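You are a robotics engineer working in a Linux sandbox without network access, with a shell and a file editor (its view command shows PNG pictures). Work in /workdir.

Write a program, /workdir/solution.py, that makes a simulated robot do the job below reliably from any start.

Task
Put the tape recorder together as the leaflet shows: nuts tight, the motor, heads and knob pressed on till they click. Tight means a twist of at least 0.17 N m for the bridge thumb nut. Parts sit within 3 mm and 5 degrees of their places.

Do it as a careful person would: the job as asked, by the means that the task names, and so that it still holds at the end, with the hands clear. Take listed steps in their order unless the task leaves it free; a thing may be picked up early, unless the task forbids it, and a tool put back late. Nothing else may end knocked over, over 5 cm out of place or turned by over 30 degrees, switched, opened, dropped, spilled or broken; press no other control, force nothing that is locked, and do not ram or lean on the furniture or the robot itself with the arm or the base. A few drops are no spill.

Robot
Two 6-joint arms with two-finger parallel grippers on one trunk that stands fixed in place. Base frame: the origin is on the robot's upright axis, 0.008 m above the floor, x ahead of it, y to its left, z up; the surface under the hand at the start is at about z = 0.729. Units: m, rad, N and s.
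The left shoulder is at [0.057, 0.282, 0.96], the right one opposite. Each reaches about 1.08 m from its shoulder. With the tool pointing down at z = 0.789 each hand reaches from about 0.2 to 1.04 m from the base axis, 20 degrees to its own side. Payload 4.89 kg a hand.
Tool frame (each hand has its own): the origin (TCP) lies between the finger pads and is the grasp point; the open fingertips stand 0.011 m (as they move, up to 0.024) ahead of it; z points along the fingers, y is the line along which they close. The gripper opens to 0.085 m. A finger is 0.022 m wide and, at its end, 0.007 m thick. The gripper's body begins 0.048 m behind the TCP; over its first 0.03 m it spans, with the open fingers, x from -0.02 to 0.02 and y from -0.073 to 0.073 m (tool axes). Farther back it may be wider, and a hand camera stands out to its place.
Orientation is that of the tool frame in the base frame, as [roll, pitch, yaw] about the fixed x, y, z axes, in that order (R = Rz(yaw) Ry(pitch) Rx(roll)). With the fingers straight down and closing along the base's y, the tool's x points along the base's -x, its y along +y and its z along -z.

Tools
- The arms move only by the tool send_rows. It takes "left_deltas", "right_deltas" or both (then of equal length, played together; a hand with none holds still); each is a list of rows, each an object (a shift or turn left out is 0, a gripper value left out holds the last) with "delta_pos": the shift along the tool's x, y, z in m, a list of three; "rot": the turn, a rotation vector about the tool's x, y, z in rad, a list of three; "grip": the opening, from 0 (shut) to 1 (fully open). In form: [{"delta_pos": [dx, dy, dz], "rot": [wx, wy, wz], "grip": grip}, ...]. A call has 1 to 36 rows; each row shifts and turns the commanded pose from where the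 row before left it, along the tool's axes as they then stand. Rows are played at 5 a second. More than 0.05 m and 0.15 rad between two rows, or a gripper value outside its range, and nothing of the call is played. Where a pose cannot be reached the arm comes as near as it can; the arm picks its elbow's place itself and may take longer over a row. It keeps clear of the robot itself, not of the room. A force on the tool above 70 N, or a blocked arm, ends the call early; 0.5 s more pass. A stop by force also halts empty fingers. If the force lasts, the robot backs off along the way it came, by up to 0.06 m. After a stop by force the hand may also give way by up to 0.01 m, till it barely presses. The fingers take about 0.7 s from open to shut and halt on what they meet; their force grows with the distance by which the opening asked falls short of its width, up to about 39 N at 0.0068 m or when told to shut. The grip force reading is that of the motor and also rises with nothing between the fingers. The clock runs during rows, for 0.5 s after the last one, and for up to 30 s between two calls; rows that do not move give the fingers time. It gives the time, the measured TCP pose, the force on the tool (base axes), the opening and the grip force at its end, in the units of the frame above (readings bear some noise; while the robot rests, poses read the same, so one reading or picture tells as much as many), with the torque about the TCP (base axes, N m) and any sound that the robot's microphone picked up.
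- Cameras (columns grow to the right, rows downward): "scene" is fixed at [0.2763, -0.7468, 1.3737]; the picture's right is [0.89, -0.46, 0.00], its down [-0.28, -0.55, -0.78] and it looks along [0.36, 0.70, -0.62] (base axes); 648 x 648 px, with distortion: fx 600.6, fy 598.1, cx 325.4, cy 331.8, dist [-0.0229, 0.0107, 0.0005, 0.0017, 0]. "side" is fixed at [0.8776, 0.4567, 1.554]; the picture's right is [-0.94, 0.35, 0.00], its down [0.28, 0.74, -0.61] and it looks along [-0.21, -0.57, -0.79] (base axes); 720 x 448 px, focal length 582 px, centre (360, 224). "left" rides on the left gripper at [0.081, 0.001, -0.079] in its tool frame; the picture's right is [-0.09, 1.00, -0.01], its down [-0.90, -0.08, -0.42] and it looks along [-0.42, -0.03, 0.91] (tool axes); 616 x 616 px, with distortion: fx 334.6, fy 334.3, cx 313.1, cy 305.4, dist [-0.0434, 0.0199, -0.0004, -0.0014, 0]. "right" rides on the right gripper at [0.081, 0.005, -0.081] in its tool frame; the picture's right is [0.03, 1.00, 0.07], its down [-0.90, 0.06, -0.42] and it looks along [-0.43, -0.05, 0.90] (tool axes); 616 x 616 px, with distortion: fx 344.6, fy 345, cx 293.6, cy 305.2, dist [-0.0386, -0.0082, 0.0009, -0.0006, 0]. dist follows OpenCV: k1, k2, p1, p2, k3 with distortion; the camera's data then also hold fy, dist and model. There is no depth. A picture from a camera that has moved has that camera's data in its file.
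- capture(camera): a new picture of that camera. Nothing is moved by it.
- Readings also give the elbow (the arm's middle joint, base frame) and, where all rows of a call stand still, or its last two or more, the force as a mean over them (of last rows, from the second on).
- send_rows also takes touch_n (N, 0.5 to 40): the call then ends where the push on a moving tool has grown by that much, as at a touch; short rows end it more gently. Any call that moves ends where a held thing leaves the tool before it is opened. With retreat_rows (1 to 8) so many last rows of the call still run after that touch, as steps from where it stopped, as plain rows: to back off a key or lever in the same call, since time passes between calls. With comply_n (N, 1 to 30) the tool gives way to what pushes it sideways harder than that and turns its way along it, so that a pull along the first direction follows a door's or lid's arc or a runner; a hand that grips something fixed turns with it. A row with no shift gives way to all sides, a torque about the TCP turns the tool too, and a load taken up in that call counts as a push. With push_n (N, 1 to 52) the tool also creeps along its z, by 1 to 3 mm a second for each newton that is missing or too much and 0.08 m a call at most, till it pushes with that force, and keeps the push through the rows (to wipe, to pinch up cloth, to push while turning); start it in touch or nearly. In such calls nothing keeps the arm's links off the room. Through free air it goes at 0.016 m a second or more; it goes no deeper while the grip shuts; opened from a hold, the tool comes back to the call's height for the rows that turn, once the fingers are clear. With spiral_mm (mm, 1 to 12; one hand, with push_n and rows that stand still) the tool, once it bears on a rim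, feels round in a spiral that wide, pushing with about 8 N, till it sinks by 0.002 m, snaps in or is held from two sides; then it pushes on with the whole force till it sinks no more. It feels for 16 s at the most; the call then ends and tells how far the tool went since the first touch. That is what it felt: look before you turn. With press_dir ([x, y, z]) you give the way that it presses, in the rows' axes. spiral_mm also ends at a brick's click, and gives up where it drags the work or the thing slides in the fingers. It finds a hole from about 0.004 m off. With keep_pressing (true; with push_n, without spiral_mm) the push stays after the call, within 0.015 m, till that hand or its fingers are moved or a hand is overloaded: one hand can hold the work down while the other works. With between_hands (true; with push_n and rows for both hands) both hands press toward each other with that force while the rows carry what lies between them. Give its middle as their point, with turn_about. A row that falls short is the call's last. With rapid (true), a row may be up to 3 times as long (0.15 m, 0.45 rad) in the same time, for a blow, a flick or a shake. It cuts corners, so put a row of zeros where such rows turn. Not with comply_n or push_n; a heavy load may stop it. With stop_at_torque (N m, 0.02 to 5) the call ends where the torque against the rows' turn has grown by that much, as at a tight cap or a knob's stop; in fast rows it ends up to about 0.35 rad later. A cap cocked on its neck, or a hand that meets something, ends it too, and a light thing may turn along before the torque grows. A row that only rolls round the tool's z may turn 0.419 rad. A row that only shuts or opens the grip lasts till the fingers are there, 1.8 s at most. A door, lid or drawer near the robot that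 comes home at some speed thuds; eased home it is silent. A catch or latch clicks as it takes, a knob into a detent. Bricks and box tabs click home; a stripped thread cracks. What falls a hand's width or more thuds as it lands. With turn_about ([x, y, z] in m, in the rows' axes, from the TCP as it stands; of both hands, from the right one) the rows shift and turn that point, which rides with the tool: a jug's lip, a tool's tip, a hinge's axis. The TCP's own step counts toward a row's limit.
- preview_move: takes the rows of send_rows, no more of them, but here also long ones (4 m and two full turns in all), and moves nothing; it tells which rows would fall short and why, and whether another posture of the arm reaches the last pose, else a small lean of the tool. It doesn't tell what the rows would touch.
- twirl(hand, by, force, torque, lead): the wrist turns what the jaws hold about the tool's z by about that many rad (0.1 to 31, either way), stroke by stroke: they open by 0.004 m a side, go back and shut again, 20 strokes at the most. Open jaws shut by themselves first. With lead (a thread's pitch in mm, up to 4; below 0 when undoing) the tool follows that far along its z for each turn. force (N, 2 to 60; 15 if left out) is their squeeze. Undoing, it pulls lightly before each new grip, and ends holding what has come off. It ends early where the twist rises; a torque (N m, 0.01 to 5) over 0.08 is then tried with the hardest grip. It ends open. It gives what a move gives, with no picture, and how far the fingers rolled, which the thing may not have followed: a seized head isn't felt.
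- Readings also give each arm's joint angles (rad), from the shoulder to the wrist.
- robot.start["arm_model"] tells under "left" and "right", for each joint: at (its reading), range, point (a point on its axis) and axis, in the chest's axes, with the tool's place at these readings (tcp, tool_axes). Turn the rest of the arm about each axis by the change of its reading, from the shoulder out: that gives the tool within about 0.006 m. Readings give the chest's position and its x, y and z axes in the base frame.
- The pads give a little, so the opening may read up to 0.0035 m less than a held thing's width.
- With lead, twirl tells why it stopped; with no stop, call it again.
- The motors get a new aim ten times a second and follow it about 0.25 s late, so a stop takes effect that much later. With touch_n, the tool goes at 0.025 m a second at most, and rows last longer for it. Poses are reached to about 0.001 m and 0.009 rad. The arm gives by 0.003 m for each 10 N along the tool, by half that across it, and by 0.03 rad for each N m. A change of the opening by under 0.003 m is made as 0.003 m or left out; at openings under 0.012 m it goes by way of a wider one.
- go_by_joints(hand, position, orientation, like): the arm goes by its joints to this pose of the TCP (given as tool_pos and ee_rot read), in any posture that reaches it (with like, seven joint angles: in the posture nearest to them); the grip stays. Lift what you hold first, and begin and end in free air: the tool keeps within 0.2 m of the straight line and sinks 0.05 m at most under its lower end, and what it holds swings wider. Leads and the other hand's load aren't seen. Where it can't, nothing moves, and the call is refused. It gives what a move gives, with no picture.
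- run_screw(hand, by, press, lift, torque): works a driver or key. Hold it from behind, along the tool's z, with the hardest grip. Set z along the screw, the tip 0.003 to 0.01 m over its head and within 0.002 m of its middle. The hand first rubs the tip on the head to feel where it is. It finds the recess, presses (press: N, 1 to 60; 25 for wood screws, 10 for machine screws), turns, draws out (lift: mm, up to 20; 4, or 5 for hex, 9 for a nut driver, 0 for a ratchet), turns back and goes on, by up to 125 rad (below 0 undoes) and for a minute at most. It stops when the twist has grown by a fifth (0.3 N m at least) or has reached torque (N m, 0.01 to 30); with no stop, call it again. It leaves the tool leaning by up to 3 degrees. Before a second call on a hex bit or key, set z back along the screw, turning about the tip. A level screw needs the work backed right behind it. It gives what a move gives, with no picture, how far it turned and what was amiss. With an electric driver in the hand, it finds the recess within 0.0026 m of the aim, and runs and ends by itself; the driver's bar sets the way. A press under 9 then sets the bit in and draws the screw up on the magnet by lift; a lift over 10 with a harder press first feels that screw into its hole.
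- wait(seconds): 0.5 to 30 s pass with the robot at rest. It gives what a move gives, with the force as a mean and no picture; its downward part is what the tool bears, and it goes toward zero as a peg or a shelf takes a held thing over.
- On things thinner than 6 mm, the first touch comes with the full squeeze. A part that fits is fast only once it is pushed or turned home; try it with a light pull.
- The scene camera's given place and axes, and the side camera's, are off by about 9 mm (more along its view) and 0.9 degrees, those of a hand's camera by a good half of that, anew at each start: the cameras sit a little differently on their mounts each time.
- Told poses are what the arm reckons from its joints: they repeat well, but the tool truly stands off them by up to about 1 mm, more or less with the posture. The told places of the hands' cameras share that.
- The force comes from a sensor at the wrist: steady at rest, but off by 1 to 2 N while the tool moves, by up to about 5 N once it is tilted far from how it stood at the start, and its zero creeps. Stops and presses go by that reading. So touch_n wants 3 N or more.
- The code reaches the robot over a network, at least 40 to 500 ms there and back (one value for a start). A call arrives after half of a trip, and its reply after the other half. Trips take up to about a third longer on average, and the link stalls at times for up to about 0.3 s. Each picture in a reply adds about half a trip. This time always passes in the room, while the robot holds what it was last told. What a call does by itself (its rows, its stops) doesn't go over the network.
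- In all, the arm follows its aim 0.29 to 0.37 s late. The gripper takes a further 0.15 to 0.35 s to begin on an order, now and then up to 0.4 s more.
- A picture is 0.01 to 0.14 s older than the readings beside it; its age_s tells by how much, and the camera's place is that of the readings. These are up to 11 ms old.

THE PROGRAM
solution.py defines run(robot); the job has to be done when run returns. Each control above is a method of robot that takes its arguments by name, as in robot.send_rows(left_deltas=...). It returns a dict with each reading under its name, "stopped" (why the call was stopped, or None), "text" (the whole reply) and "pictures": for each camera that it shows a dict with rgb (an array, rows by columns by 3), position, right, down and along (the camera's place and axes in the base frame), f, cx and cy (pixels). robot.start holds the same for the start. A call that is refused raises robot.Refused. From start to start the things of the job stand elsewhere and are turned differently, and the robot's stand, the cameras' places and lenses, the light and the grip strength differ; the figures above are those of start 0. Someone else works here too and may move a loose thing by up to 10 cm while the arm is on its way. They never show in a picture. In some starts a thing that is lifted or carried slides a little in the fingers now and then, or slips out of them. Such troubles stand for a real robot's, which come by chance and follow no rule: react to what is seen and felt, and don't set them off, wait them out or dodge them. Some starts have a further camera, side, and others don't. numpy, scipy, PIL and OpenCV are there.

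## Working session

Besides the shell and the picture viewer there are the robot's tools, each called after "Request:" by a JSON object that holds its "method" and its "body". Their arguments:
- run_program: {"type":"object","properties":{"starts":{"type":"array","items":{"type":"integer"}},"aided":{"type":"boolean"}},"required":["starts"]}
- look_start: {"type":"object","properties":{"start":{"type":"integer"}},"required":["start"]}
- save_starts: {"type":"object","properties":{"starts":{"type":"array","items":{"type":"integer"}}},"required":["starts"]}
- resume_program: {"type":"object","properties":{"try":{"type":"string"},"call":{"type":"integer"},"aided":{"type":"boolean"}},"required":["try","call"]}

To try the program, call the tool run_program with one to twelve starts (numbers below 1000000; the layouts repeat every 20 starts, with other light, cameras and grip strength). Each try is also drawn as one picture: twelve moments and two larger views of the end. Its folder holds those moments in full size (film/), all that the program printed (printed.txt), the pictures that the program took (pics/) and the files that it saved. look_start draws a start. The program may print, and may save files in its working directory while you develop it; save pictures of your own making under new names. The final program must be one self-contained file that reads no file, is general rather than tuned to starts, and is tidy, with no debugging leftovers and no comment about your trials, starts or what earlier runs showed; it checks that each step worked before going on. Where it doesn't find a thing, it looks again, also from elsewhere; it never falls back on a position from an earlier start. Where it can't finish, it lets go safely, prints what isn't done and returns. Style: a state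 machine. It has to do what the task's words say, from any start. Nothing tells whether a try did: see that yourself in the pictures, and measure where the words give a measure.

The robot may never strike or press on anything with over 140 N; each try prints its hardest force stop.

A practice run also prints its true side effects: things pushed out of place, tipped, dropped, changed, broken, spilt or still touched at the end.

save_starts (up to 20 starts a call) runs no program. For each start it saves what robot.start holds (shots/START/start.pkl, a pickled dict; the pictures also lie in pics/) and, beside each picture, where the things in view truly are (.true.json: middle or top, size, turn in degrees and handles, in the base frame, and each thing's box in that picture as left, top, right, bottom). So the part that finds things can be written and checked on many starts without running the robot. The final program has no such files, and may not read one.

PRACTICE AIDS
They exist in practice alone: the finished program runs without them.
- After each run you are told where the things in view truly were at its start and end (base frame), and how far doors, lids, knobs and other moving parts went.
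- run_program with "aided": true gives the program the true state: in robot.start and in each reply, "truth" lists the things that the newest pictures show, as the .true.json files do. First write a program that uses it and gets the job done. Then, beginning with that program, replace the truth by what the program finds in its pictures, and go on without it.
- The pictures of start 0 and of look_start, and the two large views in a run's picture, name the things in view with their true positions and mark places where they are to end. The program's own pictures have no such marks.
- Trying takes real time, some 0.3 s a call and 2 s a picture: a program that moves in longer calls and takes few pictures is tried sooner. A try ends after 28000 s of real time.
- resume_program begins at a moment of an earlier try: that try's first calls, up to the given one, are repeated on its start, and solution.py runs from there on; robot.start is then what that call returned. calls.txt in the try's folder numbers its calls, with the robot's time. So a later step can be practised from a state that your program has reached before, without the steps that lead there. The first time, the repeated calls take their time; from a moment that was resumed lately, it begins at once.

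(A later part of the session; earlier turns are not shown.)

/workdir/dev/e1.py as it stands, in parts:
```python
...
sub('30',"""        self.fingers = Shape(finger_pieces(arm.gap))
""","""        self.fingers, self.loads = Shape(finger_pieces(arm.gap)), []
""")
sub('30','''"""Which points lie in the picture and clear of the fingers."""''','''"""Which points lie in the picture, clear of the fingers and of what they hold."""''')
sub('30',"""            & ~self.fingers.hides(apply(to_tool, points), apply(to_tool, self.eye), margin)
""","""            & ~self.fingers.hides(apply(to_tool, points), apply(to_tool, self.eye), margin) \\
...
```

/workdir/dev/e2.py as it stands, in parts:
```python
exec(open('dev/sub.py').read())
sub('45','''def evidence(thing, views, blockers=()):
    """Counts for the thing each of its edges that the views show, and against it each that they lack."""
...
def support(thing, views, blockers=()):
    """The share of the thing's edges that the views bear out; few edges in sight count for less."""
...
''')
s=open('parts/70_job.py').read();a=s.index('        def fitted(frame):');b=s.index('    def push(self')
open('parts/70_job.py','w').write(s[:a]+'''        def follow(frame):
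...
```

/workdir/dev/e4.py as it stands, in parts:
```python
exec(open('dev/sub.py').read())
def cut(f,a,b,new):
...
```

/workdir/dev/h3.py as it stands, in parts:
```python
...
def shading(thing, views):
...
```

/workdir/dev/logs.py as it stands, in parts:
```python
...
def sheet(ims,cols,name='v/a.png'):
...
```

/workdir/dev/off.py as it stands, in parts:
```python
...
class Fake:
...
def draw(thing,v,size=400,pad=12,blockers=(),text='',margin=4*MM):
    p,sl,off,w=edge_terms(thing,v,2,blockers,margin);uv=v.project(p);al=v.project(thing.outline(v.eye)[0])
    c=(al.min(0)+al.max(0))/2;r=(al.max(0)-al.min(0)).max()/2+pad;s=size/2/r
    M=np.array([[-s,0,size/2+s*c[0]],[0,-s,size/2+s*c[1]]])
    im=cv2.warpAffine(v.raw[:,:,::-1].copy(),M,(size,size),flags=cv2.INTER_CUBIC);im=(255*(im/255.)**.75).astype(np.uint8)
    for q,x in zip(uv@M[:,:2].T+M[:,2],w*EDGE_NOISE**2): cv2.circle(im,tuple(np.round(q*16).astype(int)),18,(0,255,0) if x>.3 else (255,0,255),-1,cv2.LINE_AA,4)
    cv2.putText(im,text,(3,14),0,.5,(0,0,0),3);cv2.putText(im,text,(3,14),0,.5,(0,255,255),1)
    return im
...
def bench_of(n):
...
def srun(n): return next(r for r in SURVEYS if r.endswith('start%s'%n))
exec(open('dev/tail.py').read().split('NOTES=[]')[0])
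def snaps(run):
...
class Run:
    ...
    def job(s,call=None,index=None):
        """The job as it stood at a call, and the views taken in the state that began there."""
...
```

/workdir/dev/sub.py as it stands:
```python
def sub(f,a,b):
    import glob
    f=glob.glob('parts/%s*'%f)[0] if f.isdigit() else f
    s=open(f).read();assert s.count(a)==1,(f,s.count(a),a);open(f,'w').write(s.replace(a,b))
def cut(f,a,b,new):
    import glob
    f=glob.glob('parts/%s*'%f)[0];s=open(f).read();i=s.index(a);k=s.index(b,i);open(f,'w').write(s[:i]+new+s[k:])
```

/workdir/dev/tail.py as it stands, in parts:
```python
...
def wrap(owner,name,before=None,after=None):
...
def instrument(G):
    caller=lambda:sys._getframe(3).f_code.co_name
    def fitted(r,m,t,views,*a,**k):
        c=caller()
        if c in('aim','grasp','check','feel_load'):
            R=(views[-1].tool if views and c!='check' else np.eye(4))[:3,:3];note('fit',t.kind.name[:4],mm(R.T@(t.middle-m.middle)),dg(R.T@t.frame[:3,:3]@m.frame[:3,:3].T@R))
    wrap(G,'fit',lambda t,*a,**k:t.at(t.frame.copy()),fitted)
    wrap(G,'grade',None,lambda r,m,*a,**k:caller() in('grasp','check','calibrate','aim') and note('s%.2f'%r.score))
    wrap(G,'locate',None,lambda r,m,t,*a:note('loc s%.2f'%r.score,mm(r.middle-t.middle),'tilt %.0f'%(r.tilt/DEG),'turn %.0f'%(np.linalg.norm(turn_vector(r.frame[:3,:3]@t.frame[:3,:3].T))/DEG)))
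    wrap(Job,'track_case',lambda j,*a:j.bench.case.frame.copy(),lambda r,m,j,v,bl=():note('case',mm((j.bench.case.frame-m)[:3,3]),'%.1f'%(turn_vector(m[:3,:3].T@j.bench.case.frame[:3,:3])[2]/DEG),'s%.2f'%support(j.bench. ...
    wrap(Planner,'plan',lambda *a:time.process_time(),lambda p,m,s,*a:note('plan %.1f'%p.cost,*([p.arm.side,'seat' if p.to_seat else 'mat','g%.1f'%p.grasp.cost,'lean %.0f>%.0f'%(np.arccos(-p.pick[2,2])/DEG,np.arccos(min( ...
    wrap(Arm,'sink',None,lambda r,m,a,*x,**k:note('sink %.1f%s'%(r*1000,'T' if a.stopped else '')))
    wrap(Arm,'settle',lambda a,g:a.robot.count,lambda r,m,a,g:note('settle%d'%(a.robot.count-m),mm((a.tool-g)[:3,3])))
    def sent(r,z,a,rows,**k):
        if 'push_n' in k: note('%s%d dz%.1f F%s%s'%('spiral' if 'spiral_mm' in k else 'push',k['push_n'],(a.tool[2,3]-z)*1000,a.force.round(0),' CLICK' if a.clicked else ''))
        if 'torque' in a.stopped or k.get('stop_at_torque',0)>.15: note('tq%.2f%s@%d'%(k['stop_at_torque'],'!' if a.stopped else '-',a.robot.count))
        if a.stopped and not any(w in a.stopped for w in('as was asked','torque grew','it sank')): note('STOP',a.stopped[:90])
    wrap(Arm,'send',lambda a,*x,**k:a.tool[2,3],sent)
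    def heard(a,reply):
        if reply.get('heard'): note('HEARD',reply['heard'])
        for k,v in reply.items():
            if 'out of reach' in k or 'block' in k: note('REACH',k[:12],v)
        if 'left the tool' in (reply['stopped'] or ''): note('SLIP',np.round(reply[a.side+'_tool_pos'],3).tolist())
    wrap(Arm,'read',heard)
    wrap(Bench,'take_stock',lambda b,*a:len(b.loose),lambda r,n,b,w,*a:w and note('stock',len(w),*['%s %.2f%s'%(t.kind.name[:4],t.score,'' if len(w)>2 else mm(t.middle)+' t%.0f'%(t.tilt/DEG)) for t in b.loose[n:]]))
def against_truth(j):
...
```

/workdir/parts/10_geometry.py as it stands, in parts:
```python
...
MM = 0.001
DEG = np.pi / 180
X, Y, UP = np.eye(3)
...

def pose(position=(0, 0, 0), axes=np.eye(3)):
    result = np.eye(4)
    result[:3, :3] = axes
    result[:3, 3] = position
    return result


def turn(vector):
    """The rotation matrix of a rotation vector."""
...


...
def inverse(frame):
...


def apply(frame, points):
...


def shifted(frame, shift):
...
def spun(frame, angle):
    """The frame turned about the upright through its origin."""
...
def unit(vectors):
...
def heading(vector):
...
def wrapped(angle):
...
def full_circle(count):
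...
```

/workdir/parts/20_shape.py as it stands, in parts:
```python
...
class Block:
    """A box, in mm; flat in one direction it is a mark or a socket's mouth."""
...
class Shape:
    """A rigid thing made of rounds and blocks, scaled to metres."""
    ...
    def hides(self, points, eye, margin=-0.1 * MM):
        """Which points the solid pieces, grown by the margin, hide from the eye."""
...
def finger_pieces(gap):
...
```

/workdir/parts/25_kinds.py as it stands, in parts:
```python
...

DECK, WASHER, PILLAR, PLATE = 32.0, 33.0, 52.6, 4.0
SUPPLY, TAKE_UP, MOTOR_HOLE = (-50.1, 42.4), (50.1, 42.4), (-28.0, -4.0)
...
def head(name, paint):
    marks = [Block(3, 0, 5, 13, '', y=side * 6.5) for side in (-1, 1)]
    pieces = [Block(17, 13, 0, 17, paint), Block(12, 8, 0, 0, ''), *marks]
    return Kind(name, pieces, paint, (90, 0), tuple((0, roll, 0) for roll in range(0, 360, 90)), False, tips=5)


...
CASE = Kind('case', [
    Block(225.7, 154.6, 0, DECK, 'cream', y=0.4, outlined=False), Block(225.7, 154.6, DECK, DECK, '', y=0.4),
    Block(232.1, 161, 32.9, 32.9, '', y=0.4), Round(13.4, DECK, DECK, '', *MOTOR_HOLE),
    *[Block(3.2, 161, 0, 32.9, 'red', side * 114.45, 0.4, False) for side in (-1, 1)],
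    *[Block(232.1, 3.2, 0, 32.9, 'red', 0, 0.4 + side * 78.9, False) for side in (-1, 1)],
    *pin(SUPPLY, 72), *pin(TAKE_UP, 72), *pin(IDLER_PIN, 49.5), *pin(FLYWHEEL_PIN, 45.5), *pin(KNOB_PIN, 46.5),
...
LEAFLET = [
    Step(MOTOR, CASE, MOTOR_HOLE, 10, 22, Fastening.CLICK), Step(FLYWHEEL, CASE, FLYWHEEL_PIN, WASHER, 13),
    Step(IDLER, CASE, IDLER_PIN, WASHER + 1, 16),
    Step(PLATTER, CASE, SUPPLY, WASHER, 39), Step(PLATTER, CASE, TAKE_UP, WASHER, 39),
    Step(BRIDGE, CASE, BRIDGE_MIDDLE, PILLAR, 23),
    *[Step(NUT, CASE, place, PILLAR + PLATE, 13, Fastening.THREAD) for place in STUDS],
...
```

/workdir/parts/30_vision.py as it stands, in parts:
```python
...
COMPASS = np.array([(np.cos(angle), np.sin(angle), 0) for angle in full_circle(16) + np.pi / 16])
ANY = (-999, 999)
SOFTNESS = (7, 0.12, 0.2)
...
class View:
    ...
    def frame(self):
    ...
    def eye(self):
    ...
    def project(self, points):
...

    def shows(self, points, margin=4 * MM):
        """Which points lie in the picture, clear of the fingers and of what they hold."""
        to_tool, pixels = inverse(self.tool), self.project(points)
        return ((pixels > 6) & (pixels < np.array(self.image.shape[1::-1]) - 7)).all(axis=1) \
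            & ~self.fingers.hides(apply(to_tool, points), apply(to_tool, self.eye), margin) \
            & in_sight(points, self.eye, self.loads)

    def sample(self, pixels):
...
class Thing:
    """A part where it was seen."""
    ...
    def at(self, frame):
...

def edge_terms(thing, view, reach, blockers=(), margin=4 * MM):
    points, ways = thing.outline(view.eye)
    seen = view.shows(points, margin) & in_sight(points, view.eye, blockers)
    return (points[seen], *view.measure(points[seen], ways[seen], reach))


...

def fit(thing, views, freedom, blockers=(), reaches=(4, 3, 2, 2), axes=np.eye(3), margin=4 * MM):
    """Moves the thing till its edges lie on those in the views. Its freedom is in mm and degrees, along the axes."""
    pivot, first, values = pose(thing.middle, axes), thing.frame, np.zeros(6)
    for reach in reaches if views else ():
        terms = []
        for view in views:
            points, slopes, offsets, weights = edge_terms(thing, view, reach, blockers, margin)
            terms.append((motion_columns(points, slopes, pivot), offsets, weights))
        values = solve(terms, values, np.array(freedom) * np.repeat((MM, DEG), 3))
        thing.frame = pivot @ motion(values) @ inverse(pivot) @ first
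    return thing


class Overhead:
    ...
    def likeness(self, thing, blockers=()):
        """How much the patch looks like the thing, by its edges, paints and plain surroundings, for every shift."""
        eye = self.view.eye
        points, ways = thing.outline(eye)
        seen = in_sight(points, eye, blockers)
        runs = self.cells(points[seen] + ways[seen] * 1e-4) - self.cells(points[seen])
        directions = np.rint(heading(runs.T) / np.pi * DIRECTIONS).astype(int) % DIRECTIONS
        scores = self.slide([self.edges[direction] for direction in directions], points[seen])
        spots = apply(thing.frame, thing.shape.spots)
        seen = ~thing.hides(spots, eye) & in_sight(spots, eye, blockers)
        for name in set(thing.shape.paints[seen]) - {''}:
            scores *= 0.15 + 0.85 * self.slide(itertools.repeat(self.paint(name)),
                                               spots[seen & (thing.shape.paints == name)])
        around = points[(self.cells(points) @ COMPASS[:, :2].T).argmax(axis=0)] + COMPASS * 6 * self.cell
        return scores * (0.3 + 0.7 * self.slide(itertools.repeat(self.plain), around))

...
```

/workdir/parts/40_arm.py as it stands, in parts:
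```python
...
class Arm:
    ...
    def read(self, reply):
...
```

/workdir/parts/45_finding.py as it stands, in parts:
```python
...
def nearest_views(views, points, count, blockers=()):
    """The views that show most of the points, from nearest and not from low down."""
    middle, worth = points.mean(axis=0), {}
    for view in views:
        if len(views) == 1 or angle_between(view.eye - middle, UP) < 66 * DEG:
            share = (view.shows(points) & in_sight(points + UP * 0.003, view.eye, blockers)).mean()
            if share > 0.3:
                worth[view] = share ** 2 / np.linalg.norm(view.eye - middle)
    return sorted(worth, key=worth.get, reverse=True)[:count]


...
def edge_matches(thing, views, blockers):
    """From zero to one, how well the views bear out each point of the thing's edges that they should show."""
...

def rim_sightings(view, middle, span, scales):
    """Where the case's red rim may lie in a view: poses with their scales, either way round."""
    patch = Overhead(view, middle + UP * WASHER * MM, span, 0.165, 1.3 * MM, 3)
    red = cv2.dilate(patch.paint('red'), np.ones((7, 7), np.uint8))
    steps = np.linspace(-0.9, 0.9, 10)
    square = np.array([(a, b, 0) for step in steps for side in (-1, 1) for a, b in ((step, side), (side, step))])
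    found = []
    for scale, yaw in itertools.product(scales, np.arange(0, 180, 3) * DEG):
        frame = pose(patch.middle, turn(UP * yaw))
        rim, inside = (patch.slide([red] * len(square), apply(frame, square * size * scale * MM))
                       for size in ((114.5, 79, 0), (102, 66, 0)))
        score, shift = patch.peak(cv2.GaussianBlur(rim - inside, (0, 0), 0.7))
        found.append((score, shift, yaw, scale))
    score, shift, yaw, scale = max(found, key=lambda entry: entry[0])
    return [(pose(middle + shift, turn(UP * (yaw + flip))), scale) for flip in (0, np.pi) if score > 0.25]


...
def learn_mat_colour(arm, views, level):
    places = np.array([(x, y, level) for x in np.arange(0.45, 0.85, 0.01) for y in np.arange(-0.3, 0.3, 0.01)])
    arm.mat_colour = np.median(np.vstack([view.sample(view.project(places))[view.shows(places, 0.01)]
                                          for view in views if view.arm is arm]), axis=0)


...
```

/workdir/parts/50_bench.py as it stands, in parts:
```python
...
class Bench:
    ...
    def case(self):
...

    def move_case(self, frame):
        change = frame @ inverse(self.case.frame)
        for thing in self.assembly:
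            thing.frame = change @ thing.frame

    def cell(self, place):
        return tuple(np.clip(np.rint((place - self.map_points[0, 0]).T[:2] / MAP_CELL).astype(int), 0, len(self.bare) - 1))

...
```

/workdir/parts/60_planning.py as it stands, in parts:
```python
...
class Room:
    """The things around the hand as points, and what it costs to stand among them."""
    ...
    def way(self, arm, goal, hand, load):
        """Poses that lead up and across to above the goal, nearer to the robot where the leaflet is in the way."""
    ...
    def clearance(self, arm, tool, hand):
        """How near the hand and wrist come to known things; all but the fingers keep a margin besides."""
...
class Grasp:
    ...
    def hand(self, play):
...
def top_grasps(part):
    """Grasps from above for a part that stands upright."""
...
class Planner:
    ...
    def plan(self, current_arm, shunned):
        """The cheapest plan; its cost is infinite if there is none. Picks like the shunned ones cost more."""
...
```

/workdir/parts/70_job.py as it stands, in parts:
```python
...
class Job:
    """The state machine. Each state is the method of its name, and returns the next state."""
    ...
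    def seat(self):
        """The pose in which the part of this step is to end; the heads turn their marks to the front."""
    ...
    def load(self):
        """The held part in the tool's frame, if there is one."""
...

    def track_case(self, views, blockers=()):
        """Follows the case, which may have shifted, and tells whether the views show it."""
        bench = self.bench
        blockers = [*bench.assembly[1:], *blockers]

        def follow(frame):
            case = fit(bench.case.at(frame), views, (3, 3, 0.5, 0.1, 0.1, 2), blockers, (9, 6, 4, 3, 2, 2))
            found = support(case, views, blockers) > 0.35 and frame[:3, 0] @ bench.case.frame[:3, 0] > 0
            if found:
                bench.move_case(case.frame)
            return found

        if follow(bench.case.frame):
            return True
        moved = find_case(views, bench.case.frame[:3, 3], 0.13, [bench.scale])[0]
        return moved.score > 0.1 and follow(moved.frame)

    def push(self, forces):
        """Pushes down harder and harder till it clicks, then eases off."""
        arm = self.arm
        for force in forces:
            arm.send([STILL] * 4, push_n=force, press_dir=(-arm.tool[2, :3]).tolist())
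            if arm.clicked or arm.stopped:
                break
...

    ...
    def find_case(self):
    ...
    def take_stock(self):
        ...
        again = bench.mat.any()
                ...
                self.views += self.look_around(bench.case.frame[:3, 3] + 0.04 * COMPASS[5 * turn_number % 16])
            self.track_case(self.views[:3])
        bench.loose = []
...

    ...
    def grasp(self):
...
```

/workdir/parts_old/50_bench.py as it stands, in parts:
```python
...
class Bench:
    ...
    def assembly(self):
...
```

View /workdir/v/a.png

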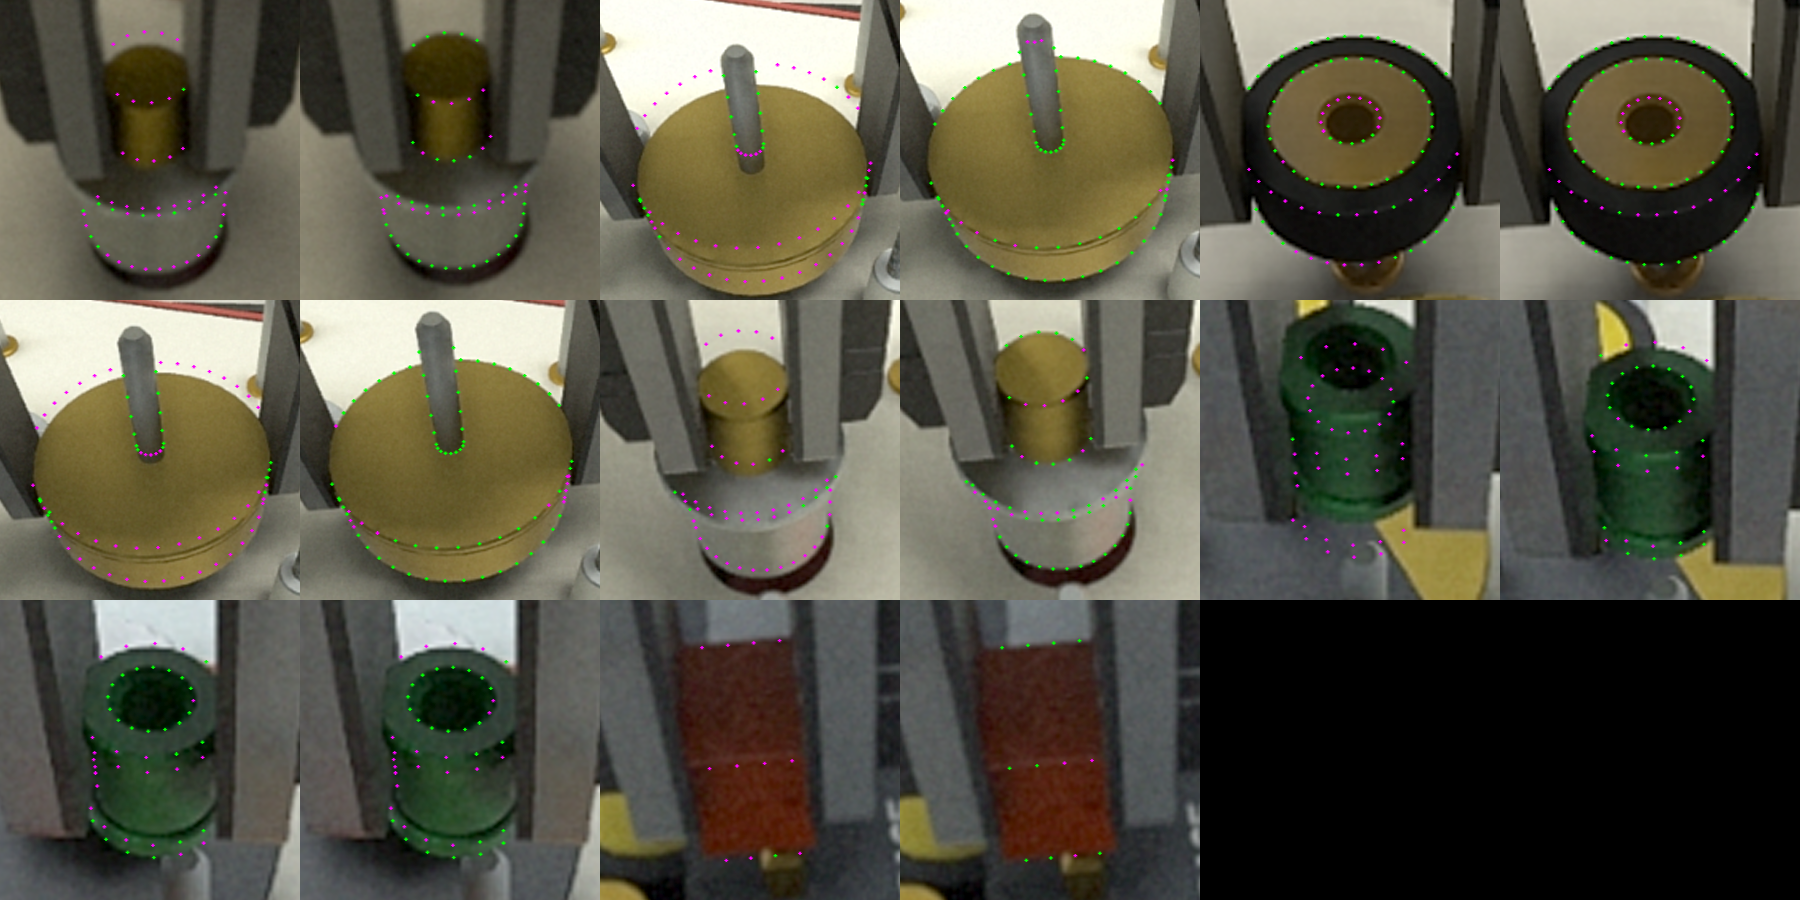

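```bash
cd /workdir && cat > dev/c6.py <<'E'
exec(open('dev/off.py').read())
ims=[]
for run in sys.argv[1:]:
    R=Run(run);n=bad=0
    for i,(c,s) in enumerate(R.S):
        if s['state'] in('AIM','CHECK'):
            j,V=R.job(index=i);b=j.bench;bl=b.assembly[1:]+([j.part.at(j.seat)] if s['state']=='CHECK' else [])
            if len(V)<2: continue
            if s['state']=='AIM':
                for v in V: v.loads=[j.part.at(v.tool@inverse(j.plan.grasp.tool))]
            for W in(V[:1],V):
                F=[fit(b.case.at(shifted(b.case.frame,d)),W,(3,3,.5,.1,.1,2),bl,r) for d,r in[(0*X,(9,6,4,3,2,2)),(0*X,(4,3,2,2))]+[(b.case.frame[:3,:3]@(x,y,0)*2.5*MM,(4,3,2,2)) for x in(-1,0,1) for y in(-1,0,1) if x or y]]
                S=np.array([support(f,W,bl) for f in F]);k=S.argmax();n+=1
                if S.max()>S[0]+.05 or S.max()<.5:
                    print(run[9:],c,s['state'],len(W),S[:2],'best %.2f'%S.max(),k,((F[k].frame-F[0].frame)[:3,3]*1000).round(1))
                    if len(W)==2 and S.max()<.5 and len(ims)<6: ims+=[draw(F[k],v,600,blockers=bl,pad=-60) for v in W]
    print(run,n)
if ims: sheet(ims,3)
E
python dev/c6.py 017_start3 017_start10 017_start11 & python dev/c6.py 017_start9 > /tmp/o9; wait; cat /tmp/o9
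```

```text
3 352 CHECK 1 [0.6 0.7] best 0.71 1 [-0.4  0.   0. ]
3 403 CHECK 1 [0.5 0.7] best 0.71 1 [-1.5  0.   0.2]
3 545 AIM 1 [0.5 0.6] best 0.69 2 [-3.3  0.4 -0. ]
3 566 CHECK 1 [0.4 0.4] best 0.71 5 [-2.2 -0.2  0.1]
3 566 CHECK 2 [0.4 0.4] best 0.71 5 [-2.3  0.1  0.4]
3 619 AIM 1 [0.5 0.5] best 0.65 5 [-2.3  0.4 -0. ]
3 619 AIM 2 [0.5 0.4] best 0.72 5 [-1.4  0.2  0.4]
017_start3 56
10 334 CHECK 1 [0.6 0.7] best 0.70 1 [-1.6  0.5  0.2]
10 473 CHECK 1 [0.6 0.7] best 0.71 1 [-3.3  1.2  2. ]
10 533 CHECK 1 [0.5 0.7] best 0.68 1 [-2.7  0.7  0.9]
10 586 AIM 1 [0.5 0.7] best 0.68 1 [-1.6  0.7 -0. ]
10 699 AIM 1 [0.5 0.6] best 0.61 1 [-1.7  0.7  0.3]
10 715 CHECK 1 [0.5 0.5] best 0.66 5 [-1.5 -0.   0.7]
10 835 CHECK 1 [0.6 0.7] best 0.71 1 [-2.8  0.7  0. ]
017_start10 68
11 308 CHECK 1 [0.6 0.7] best 0.72 1 [-1.4  0.8  0.2]
11 344 CHECK 1 [0.5 0.7] best 0.74 1 [-2.3  1.1  0.4]
11 433 CHECK 1 [0.6 0.7] best 0.66 1 [-0.6  0.1  0.3]
11 484 CHECK 1 [0.5 0.6] best 0.64 1 [-4.3  0.4  2.6]
11 562 AIM 1 [0.5 0.7] best 0.69 1 [-2.   1.5  0.1]
11 657 AIM 1 [0.5 0.7] best 0.69 5 [-1.9  1.6  0.1]
11 697 AIM 1 [0.5 0.7] best 0.70 1 [-1.6  1.2  0.5]
11 790 CHECK 1 [0.6 0.7] best 0.73 1 [-2.2  1.4  0.3]
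11 850 AIM 1 [0.5 0.5] best 0.48 1 [ 0.  -0.   0.1]
11 902 CHECK 1 [0.6 0.7] best 0.69 1 [ 0.1 -0.1 -0.1]
017_start11 70
9 323 CHECK 1 [0.6 0.7] best 0.69 1 [-1.5  0.1  0.3]
9 453 CHECK 1 [0.6 0.7] best 0.68 1 [-3.   0.1  1.7]
9 509 CHECK 1 [0.6 0.7] best 0.68 1 [-3.1  0.1  1.8]
9 805 AIM 1 [0.5 0.7] best 0.69 1 [-1.5  0.4  0.1]
9 845 AIM 1 [0.5 0.6] best 0.58 1 [-2.1  0.2  1. ]
9 861 CHECK 1 [0.4 0.4] best 0.59 5 [-2.  -0.2  0.6]
9 885 AIM 2 [0.4 0.4] best 0.64 5 [-3.  -1.5  2.7]
9 901 CHECK 1 [0.4 0.5] best 0.58 9 [-0.3 -2.2  0.4]
9 901 CHECK 2 [0.3 0.3] best 0.45 7 [-3.1 -1.8 -0.7]
9 925 AIM 2 [0.4 0.4] best 0.46 7 [-3.  -0.8 -1.1]
9 941 CHECK 2 [0.4 0.3] best 0.43 0 [0. 0. 0.]
9 965 AIM 1 [0.4 0.3] best 0.51 5 [-0.4 -1.   2.5]
9 965 AIM 2 [0.4 0.3] best 0.50 5 [-1.1  0.1  0.7]
017_start9 70
```

```bash
cd /workdir && python - <<'E'
exec(open('dev/sub.py').read())
cut('70','    def track_case(self','    def push(self','')
cut('50','    def move_case(self','    def cell(self','''    def track_case(self, views, blockers=()):
        """Follows the case, which may have shifted, with all that is on it; tells whether the views show it."""
        case, blockers = self.case, [*self.assembly[1:], *blockers]

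        def follow(frame):
            frame = pose((*frame[:2, 3], self.level), turn(UP * heading(frame[:3, 0])))
            guesses = [case.at(frame @ pose((x, y, 0))) for x, y in itertools.product((0, -0.0025, 0.0025), repeat=2)]
            seen = max((fit(guess, views, (3, 3, 0.3, 0.1, 0.1, 2), blockers) for guess in guesses),
                       key=lambda guess: support(guess, views, blockers))
            found = support(seen, views, blockers) > 0.4 and frame[:3, 0] @ case.frame[:3, 0] > 0
            change = seen.frame @ inverse(case.frame)
            for thing in self.assembly if found else ():
                thing.frame = change @ thing.frame
            return found

        if follow(case.frame):
            return True
        moved = find_case(views, case.frame[:3, 3], 0.13, [self.scale])[0]
        return moved.score > 0.1 and follow(moved.frame)

''')
s=open('parts/70_job.py').read().replace('self.track_case(','bench.track_case(');open('parts/70_job.py','w').write(s)
s=open('dev/tail.py').read();i=s.index("    wrap(Job,'track_case'");k=s.index('\n',i)
s=s[:i]+s[i:k].replace("wrap(Job","wrap(Bench").replace('j.bench.','j.')+s[k:];open('dev/tail.py','w').write(s)
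E
cat > dev/c7.py <<'E'
exec(open('dev/off.py').read())
ims=[]
for run in sys.argv[1:]:
    R=Run(run);F=None;E=[];T=0
    for i,(c,s) in enumerate(R.S):
        if s['state'] in('AIM','CHECK'):
            j,V=R.job(index=i);b=j.bench
            if len(V)<2: continue
            if F is not None: b.case.frame=F
            for t,st in zip(b.assembly[1:],LEAFLET): t.frame=b.seat(st)
            bl=[j.part.at(j.seat)] if s['state']=='CHECK' else []
            if s['state']=='AIM':
                for v in V: v.loads=[j.part.at(v.tool@inverse(j.plan.grasp.tool))]
            t0=time.time();ok=b.track_case(V,bl);T=max(T,time.time()-t0);F=b.case.frame;t=[t for t in V[-1].truth if 'case' in t['name']][0];S=support(b.case,V,b.assembly[1:]+bl)
            e=[*((t['centre']-b.case.middle)[:2]*1000),(F[2,3]-b.level)*1000,wrapped(t['yaw']*DEG-heading(F[:3,0]))/DEG,S];E.append(e)
            if S<.58: print(run,c,s['state'],np.round(e,2),ok);ims+=[draw(b.case,v,600,blockers=b.assembly[1:]+bl,pad=-100) for v in V]
    np.set_printoptions(precision=2);print(run,np.mean(E,0),np.std(E,0),np.ptp(E,axis=0),'%.1fs'%T)
if ims: sheet(ims[:6],3)
E
python dev/c7.py 017_start3 017_start10 & python dev/c7.py 017_start11 017_start9 > /tmp/o9; wait; cat /tmp/o9
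```

```text
017_start3 [0.25 0.06 0.46 0.12 0.69] [0.47 0.59 0.26 0.46 0.04] [1.37 1.73 0.85 1.12 0.14] 0.7s
017_start10 358 AIM [ 1.15 -0.69 -1.24 -0.3   0.58] True
017_start10 436 CHECK [ 1.48 -0.3  -0.6  -0.38  0.56] True
017_start10 [ 0.96 -0.66 -1.23 -0.29  0.66] [0.41 0.16 0.34 0.11 0.05] [1.97 0.72 1.4  0.41 0.18] 0.9s
017_start11 850 AIM [ 0.2  0.2 -0.4  0.6  0.5] True
017_start11 [ 0.36  0.17 -0.35  0.47  0.68] [0.27 0.3  0.17 0.08 0.04] [0.94 1.27 0.94 0.34 0.21] 0.8s
017_start9 238 AIM [ 0.84 -0.27  0.22  0.2   0.43] True
017_start9 250 CHECK [ 0.31 -0.36  0.41 -0.09  0.53] True
017_start9 415 CHECK [-3.65 -0.91 -0.89 -0.24  0.54] True
017_start9 453 CHECK [ 0.08 -0.13  0.25 -0.29  0.58] True
017_start9 821 CHECK [-3.27 -0.53 -0.36 -0.13  0.55] True
017_start9 901 CHECK [0.45 0.18 0.16 0.4  0.56] True
017_start9 965 AIM [0.21 0.2  0.48 0.35 0.53] True
017_start9 1046 AIM [ 0.05  0.63  0.18 -0.36  0.56] True
017_start9 [ 0.25 -0.01  0.19 -0.01  0.62] [1.07 0.39 0.36 0.23 0.06] [5.14 1.7  1.57 0.87 0.3 ] 0.9s
```

```bash
cd /workdir && cat > dev/c8.py <<'E'
exec(open('dev/off.py').read())
R=Run('017_start9');ims=[];np.set_printoptions(precision=2)
for c in(415,821,238):
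    j,V=R.job(c);b=j.bench;t=[t for t in V[-1].truth if 'case' in t['name']][0];bl=b.assembly[1:]+[j.part.at(j.seat)]*(c!=238)
    if c==238:
        for v in V: v.loads=[j.part.at(v.tool@inverse(j.plan.grasp.tool))]
    F=[fit(b.case.at(b.case.frame@pose((x,y,0))),V,(3,3,.3,.1,.1,2),bl) for x,y in itertools.product((0,-.0025,.0025),repeat=2)]
    print([(((t['centre']-f.middle)[:2]*1000).round(1).tolist(),round(float(support(f,V,bl)),2)) for f in F])
    ims+=[draw(F[0],v,620,blockers=bl,pad=-30) for v in V]
sheet(ims,3)
E
python dev/c8.py
```

```text
[([-0.2, -0.3], 0.59), ([2.0, -1.0], 0.42), ([-3.4, -0.9], 0.52), ([-0.3, -3.4], 0.43), ([2.8, -3.7], 0.24), ([-3.2, -4.0], 0.35), ([-0.1, 2.9], 0.43), ([2.4, 2.5], 0.25), ([-3.3, 2.0], 0.32)]
[([-0.1, -0.3], 0.56), ([2.4, -0.7], 0.45), ([-3.1, -0.4], 0.52), ([-0.0, -3.2], 0.39), ([2.4, -3.1], 0.24), ([-3.2, -3.6], 0.36), ([0.0, 2.8], 0.36), ([2.4, 2.5], 0.27), ([-3.2, 2.7], 0.4)]
[([0.8, -0.3], 0.45), ([3.6, -0.3], 0.28), ([-0.5, -0.2], 0.35), ([1.2, -2.3], 0.25), ([3.4, -2.3], 0.24), ([-0.9, -2.3], 0.22), ([1.2, 2.7], 0.27), ([3.9, 2.5], 0.2), ([-0.7, 2.5], 0.27)]
```

View /workdir/v/a.png

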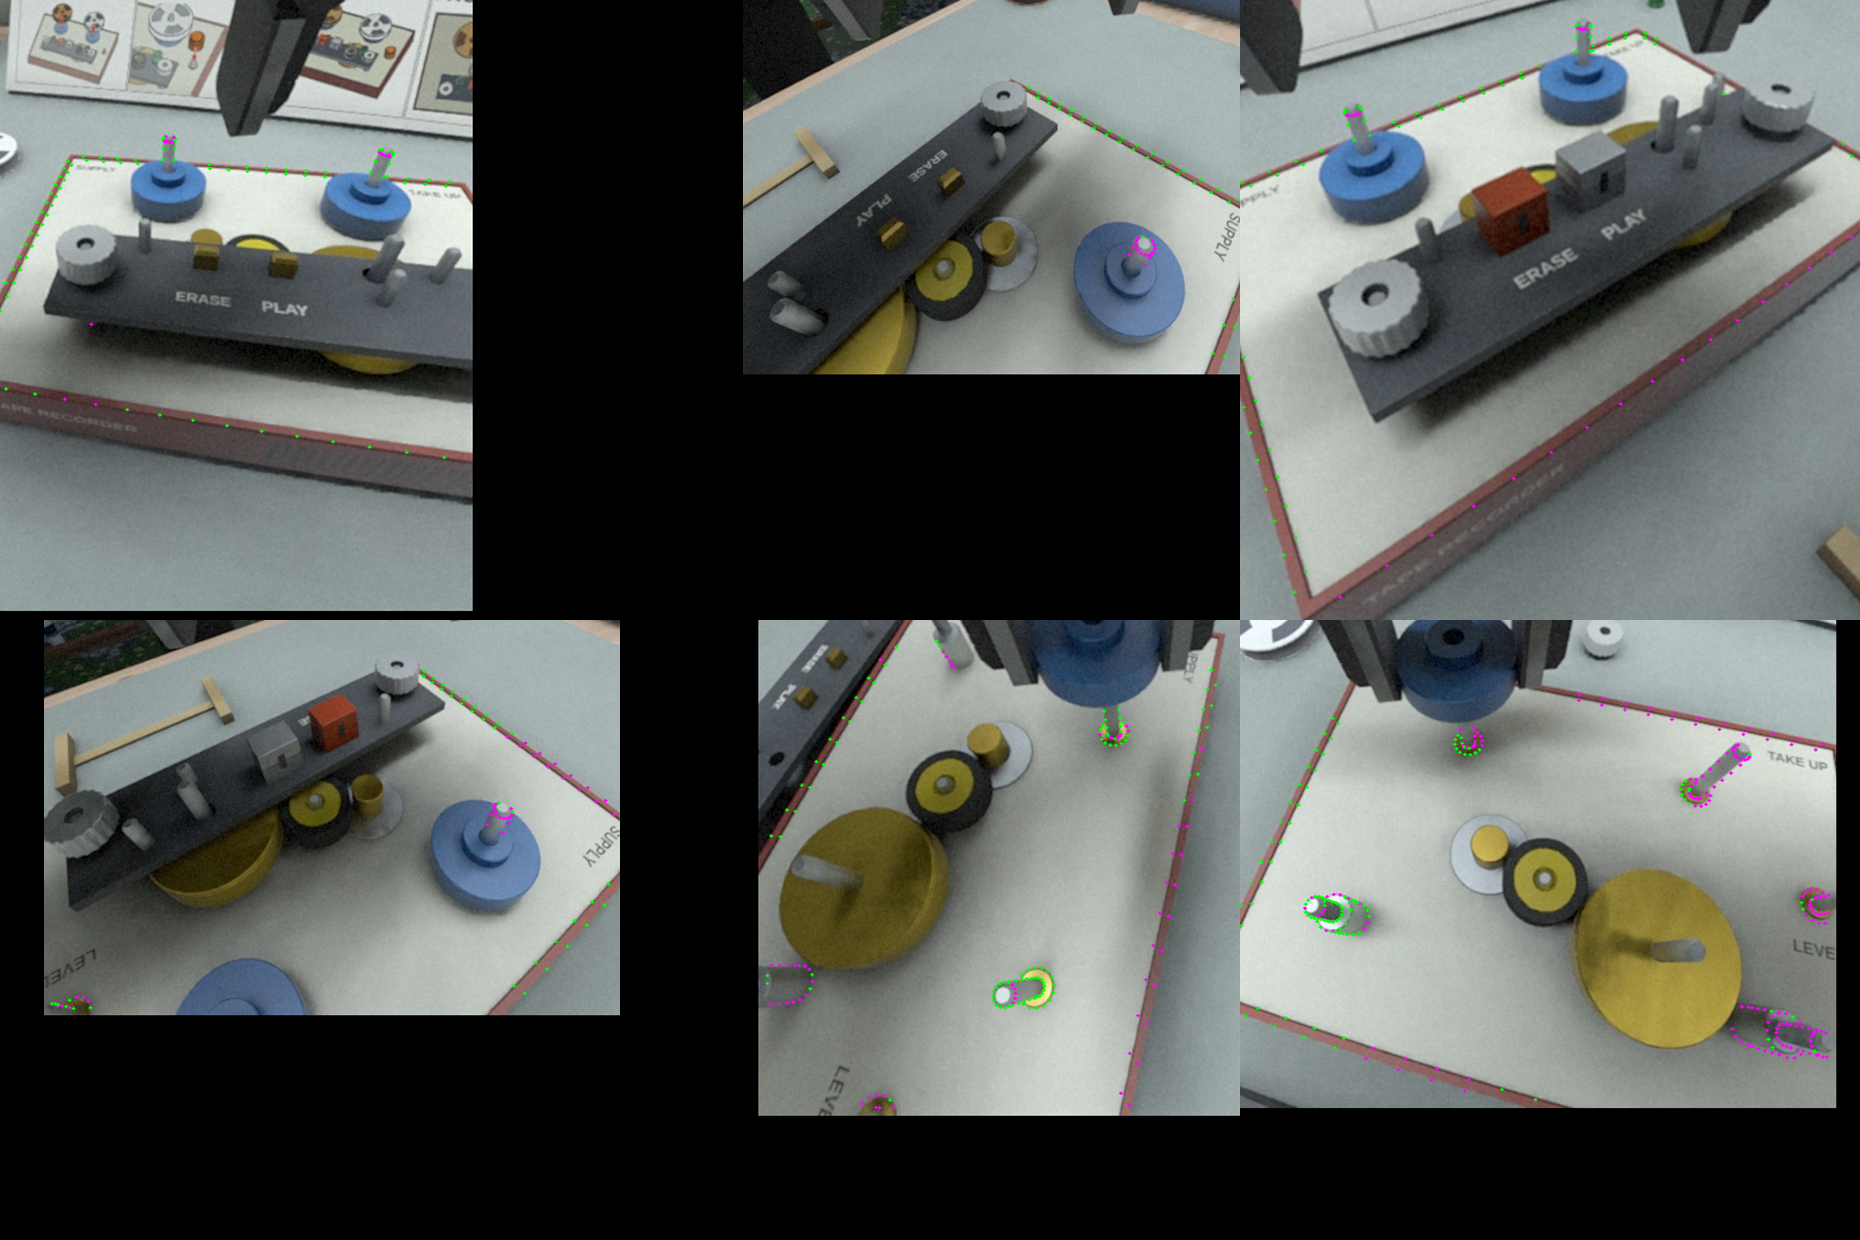

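```bash
cd /workdir && python - <<'E'
exec(open('dev/sub.py').read())
cut('50','    def track_case(self','    def cell(self','''    def track_case(self, views, blockers=()):
        """Follows the case, which may have shifted, with all that is on it; tells whether the views show it."""
        case = self.case

        def fitted(guess):
            seen = fit(case.at(guess), views, (3, 3, 0.3, 0.1, 0.1, 2), [*self.assembly[1:], *blockers])
            things = [thing.at(seen.frame @ inverse(case.frame) @ thing.frame) for thing in self.assembly]
            return support(things, views, blockers), things

        def follow(frame):
            frame = pose((*frame[:2, 3], self.level), turn(UP * heading(frame[:3, 0])))
            guesses = [frame @ pose((x, y, 0)) for x, y in itertools.product((0, -0.0025, 0.0025), repeat=2)]
            share, things = max(map(fitted, guesses), key=lambda entry: entry[0])
            found = share > 0.3 and frame[:3, 0] @ case.frame[:3, 0] > 0
            for thing, seen in zip(self.assembly, things if found else ()):
                thing.frame = seen.frame
            return found

        if follow(case.frame):
            return True
        moved = find_case(views, case.frame[:3, 3], 0.13, [self.scale])[0]
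        return moved.score > 0.1 and follow(moved.frame)

''')
cut('45','def evidence(','def rim_sightings','''def shading(thing, view):
    """How much darker than their surroundings a view shows the marks and sockets that the thing turns to it."""
    shape, total = thing.shape, 0.0
    for piece, middle, half in zip(shape.pieces, shape.middles, shape.halves):
        if piece.paint == SHADE:
            ring = np.unique([way for way in AROUND * (half > 0) if way.any()], axis=0)
            points = apply(thing.frame, middle + ring * np.array([0.65 * half, half + 1.2 * MM])[:, None])
            facing = abs(unit(view.eye - thing.middle) @ thing.frame[:3, half.argmin()])
            if facing > 0.2 and not thing.hides(points[0], view.eye).any():
                inner, outer = np.log(view.sample(view.project(points)).max(axis=2) + 10)
                total += facing * (np.median(outer) - inner.mean() - 0.02)
    return total


def evidence(thing, views, blockers=()):
    """Counts for the thing each of its edges and marks that the views show, and against it each that they lack."""
    return (edge_matches(thing, views, blockers) - 0.25).sum() + 100 * sum(shading(thing, view) for view in views)


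def support(things, views, blockers=()):
    """The share of the things' edges that the views bear out; few edges in sight count for less."""
    matches = np.concatenate([edge_matches(thing, views, {*things, *blockers} - {thing}) for thing in things])
    return matches.sum() / (len(matches) + 10)


''')
sub('25',"Block(3, 0, 5, 13, '', y=side * 6.5)","Block(3, 0, 5, 13, SHADE, y=side * 6.5)")
sub('25',"Block(12, 8, 0, 0, '')","Block(12, 8, 0, 0, SHADE)")
sub('25',"DECK, WASHER, PILLAR,","SHADE = 'shade'  # the paint of a mark or socket, which is only darker than the face around it\nDECK, WASHER, PILLAR,")
sub('30',"set(thing.shape.paints[seen]) - {''}","PAINTS.keys() & set(thing.shape.paints[seen])")
sub('30',"ANY = (-999, 999)","AROUND = np.array(list(itertools.product((-1, 0, 1), repeat=3)))\nANY = (-999, 999)")
# the margin round the fingers belongs to the view
sub('30',"self.fingers, self.loads = Shape(finger_pieces(arm.gap)), []","self.fingers, self.finger_margin, self.loads = Shape(finger_pieces(arm.gap)), 4 * MM, []")
sub('30',"def shows(self, points, margin=4 * MM)","def shows(self, points)")
sub('30',"apply(to_tool, self.eye), margin)","apply(to_tool, self.eye), self.finger_margin)")
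sub('30',"def edge_terms(thing, view, reach, blockers=(), margin=4 * MM)","def edge_terms(thing, view, reach, blockers=())")
sub('30',"view.shows(points, margin) &","view.shows(points) &")
sub('30',", axes=np.eye(3), margin=4 * MM):",", axes=np.eye(3)):")
sub('30',"reach, blockers, margin)","reach, blockers)")
sub('45',"view.shows(places, 0.01)","view.shows(places)")
s=open('dev/off.py').read().replace("p,sl,off,w=edge_terms(thing,v,2,blockers,margin)","v.finger_margin=margin;p,sl,off,w=edge_terms(thing,v,2,blockers)");open('dev/off.py','w').write(s)
s=open('dev/c7.py').read().replace("S=support(b.case,V,b.assembly[1:]+bl)","S=support(b.assembly,V,bl)").replace('S<.58','S<.42 or np.hypot(*e[:2])>2');open('dev/c7.py','w').write(s)
sub('dev/tail.py',"support(j.case,v,[*j.assembly[1:],*bl])","support(j.assembly,v,bl)")
E
python dev/c7.py 017_start3 017_start10 & python dev/c7.py 017_start11 017_start9 > /tmp/o9; wait; cat /tmp/o9
```

```text
017_start3 [0.25 0.06 0.46 0.12 0.61] [0.47 0.58 0.26 0.45 0.05] [1.37 1.7  0.85 1.11 0.22] 1.6s
017_start10 376 CHECK [ 1.44 -0.33 -0.62 -0.36  0.39] True
017_start10 436 CHECK [ 1.48 -0.3  -0.6  -0.38  0.4 ] True
017_start10 [ 0.96 -0.66 -1.23 -0.29  0.56] [0.41 0.16 0.34 0.11 0.07] [1.97 0.72 1.4  0.41 0.31] 2.0s
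017_start11 [ 0.36  0.17 -0.35  0.47  0.6 ] [0.27 0.3  0.17 0.08 0.05] [0.94 1.27 0.94 0.34 0.22] 1.9s
017_start9 415 CHECK [-0.42 -0.21  0.44 -0.38  0.42] True
017_start9 821 CHECK [-0.03 -0.35  0.5  -0.04  0.42] True
017_start9 1046 AIM [ 0.06  0.63  0.18 -0.37  0.38] True
017_start9 [ 0.43  0.02  0.25 -0.02  0.54] [0.58 0.35 0.29 0.24 0.1 ] [2.03 1.48 1.04 0.89 0.33] 1.9s
```

```bash
cd /workdir && cat > dev/p3.py <<'E'
exec(open('dev/off.py').read())
n=1;j=Job(Fake(pickle.load(open('shots/%d/start.pkl'%n,'rb'))));b=j.bench=bench_of(n);b.loose=[];b.boards=b.boards[:0]
for sc in(.9,1.0):
  b.scale=sc
  for play in(.004,.007):
    b.assembly=[Thing(CASE,b.shape(CASE),b.case.frame)];print(sc,play)
    for i in range(13):
        st=LEAFLET[i];part=Thing(st.kind,b.shape(st.kind),b.seat(st));room=Room(b);out=[]
        for tip in (6,10,13,15.5,17.5) if i>9 else ():
          res=[]
          for g in top_grasps(part):
            if g.tool[2,2]>-.99: continue
            cl=[room.clearance(j.arm,shifted(spun(part.frame,a),UP*(tip-st.kind.tips)*sc*MM)@g.tool,g.hand(play)) for a in full_circle(72)];res.append((max(cl),np.mean(np.array(cl)>.001)))
          out.append('%g: %.1f/%.0f%% %.1f/%.0f%%'%(tip,res[0][0]*1000,res[0][1]*100,max(res)[0]*1000,max(res)[1]*100))
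        if out: print('  ',st.kind.name[:4],' | '.join(out))
        b.assembly.append(part)
E
python dev/p3.py
```

```text
0.9 0.004
   tape 6: -0.2/0% -0.2/0% | 10: -0.2/0% -0.2/0% | 13: -0.2/0% -0.2/0% | 15.5: 4.2/25% 4.5/22% | 17.5: 20.0/100% 20.0/100%
   tape 6: -0.5/0% 0.1/0% | 10: 0.5/0% 0.6/0% | 13: 0.5/0% 0.9/0% | 15.5: 4.5/61% 4.5/57% | 17.5: 8.4/78% 12.1/78%
   pinc 6: -1.0/0% 0.1/0% | 10: 0.8/0% 0.8/0% | 13: 1.6/3% 3.5/8% | 15.5: 3.4/25% 5.4/25% | 17.5: 6.6/31% 7.8/36%
0.9 0.007
   tape 6: -0.2/0% -0.2/0% | 10: -0.2/0% -0.2/0% | 13: -0.2/0% -0.2/0% | 15.5: 4.2/25% 4.5/22% | 17.5: 20.0/100% 20.0/100%
   tape 6: -0.7/0% -0.1/0% | 10: 0.5/0% 0.5/0% | 13: 0.5/0% 0.5/0% | 15.5: 4.5/44% 4.5/40% | 17.5: 8.4/61% 12.1/58%
   pinc 6: -1.6/0% -0.9/0% | 10: 1.0/0% 1.0/0% | 13: 1.6/3% 3.4/8% | 15.5: 3.4/17% 4.0/19% | 17.5: 6.6/31% 7.8/36%
1.0 0.004
   tape 6: 1.0/0% 1.1/1% | 10: 1.0/0% 1.1/1% | 13: 1.0/0% 1.1/1% | 15.5: 4.9/31% 5.0/31% | 17.5: 20.0/100% 20.0/100%
   tape 6: 0.2/0% 1.5/3% | 10: 1.3/6% 2.1/4% | 13: 1.7/6% 2.1/8% | 15.5: 5.0/78% 5.0/81% | 17.5: 10.4/94% 14.2/86%
   pinc 6: 0.3/0% 0.7/0% | 10: 0.6/0% 0.9/0% | 13: 2.0/6% 3.2/11% | 15.5: 4.2/26% 5.7/32% | 17.5: 7.5/36% 9.1/39%
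1.0 0.007
   tape 6: 1.0/0% 1.1/1% | 10: 1.0/0% 1.1/1% | 13: 1.0/0% 1.1/1% | 15.5: 4.9/31% 5.0/29% | 17.5: 20.0/100% 20.0/100%
   tape 6: 0.1/0% 0.9/0% | 10: 1.2/6% 1.3/1% | 13: 1.7/6% 1.7/6% | 15.5: 5.0/67% 5.0/68% | 17.5: 10.4/81% 14.2/82%
   pinc 6: -0.7/0% -0.1/0% | 10: 0.3/0% 0.3/0% | 13: 2.0/6% 3.3/10% | 15.5: 4.2/26% 5.6/31% | 17.5: 7.5/36% 9.1/39%
```

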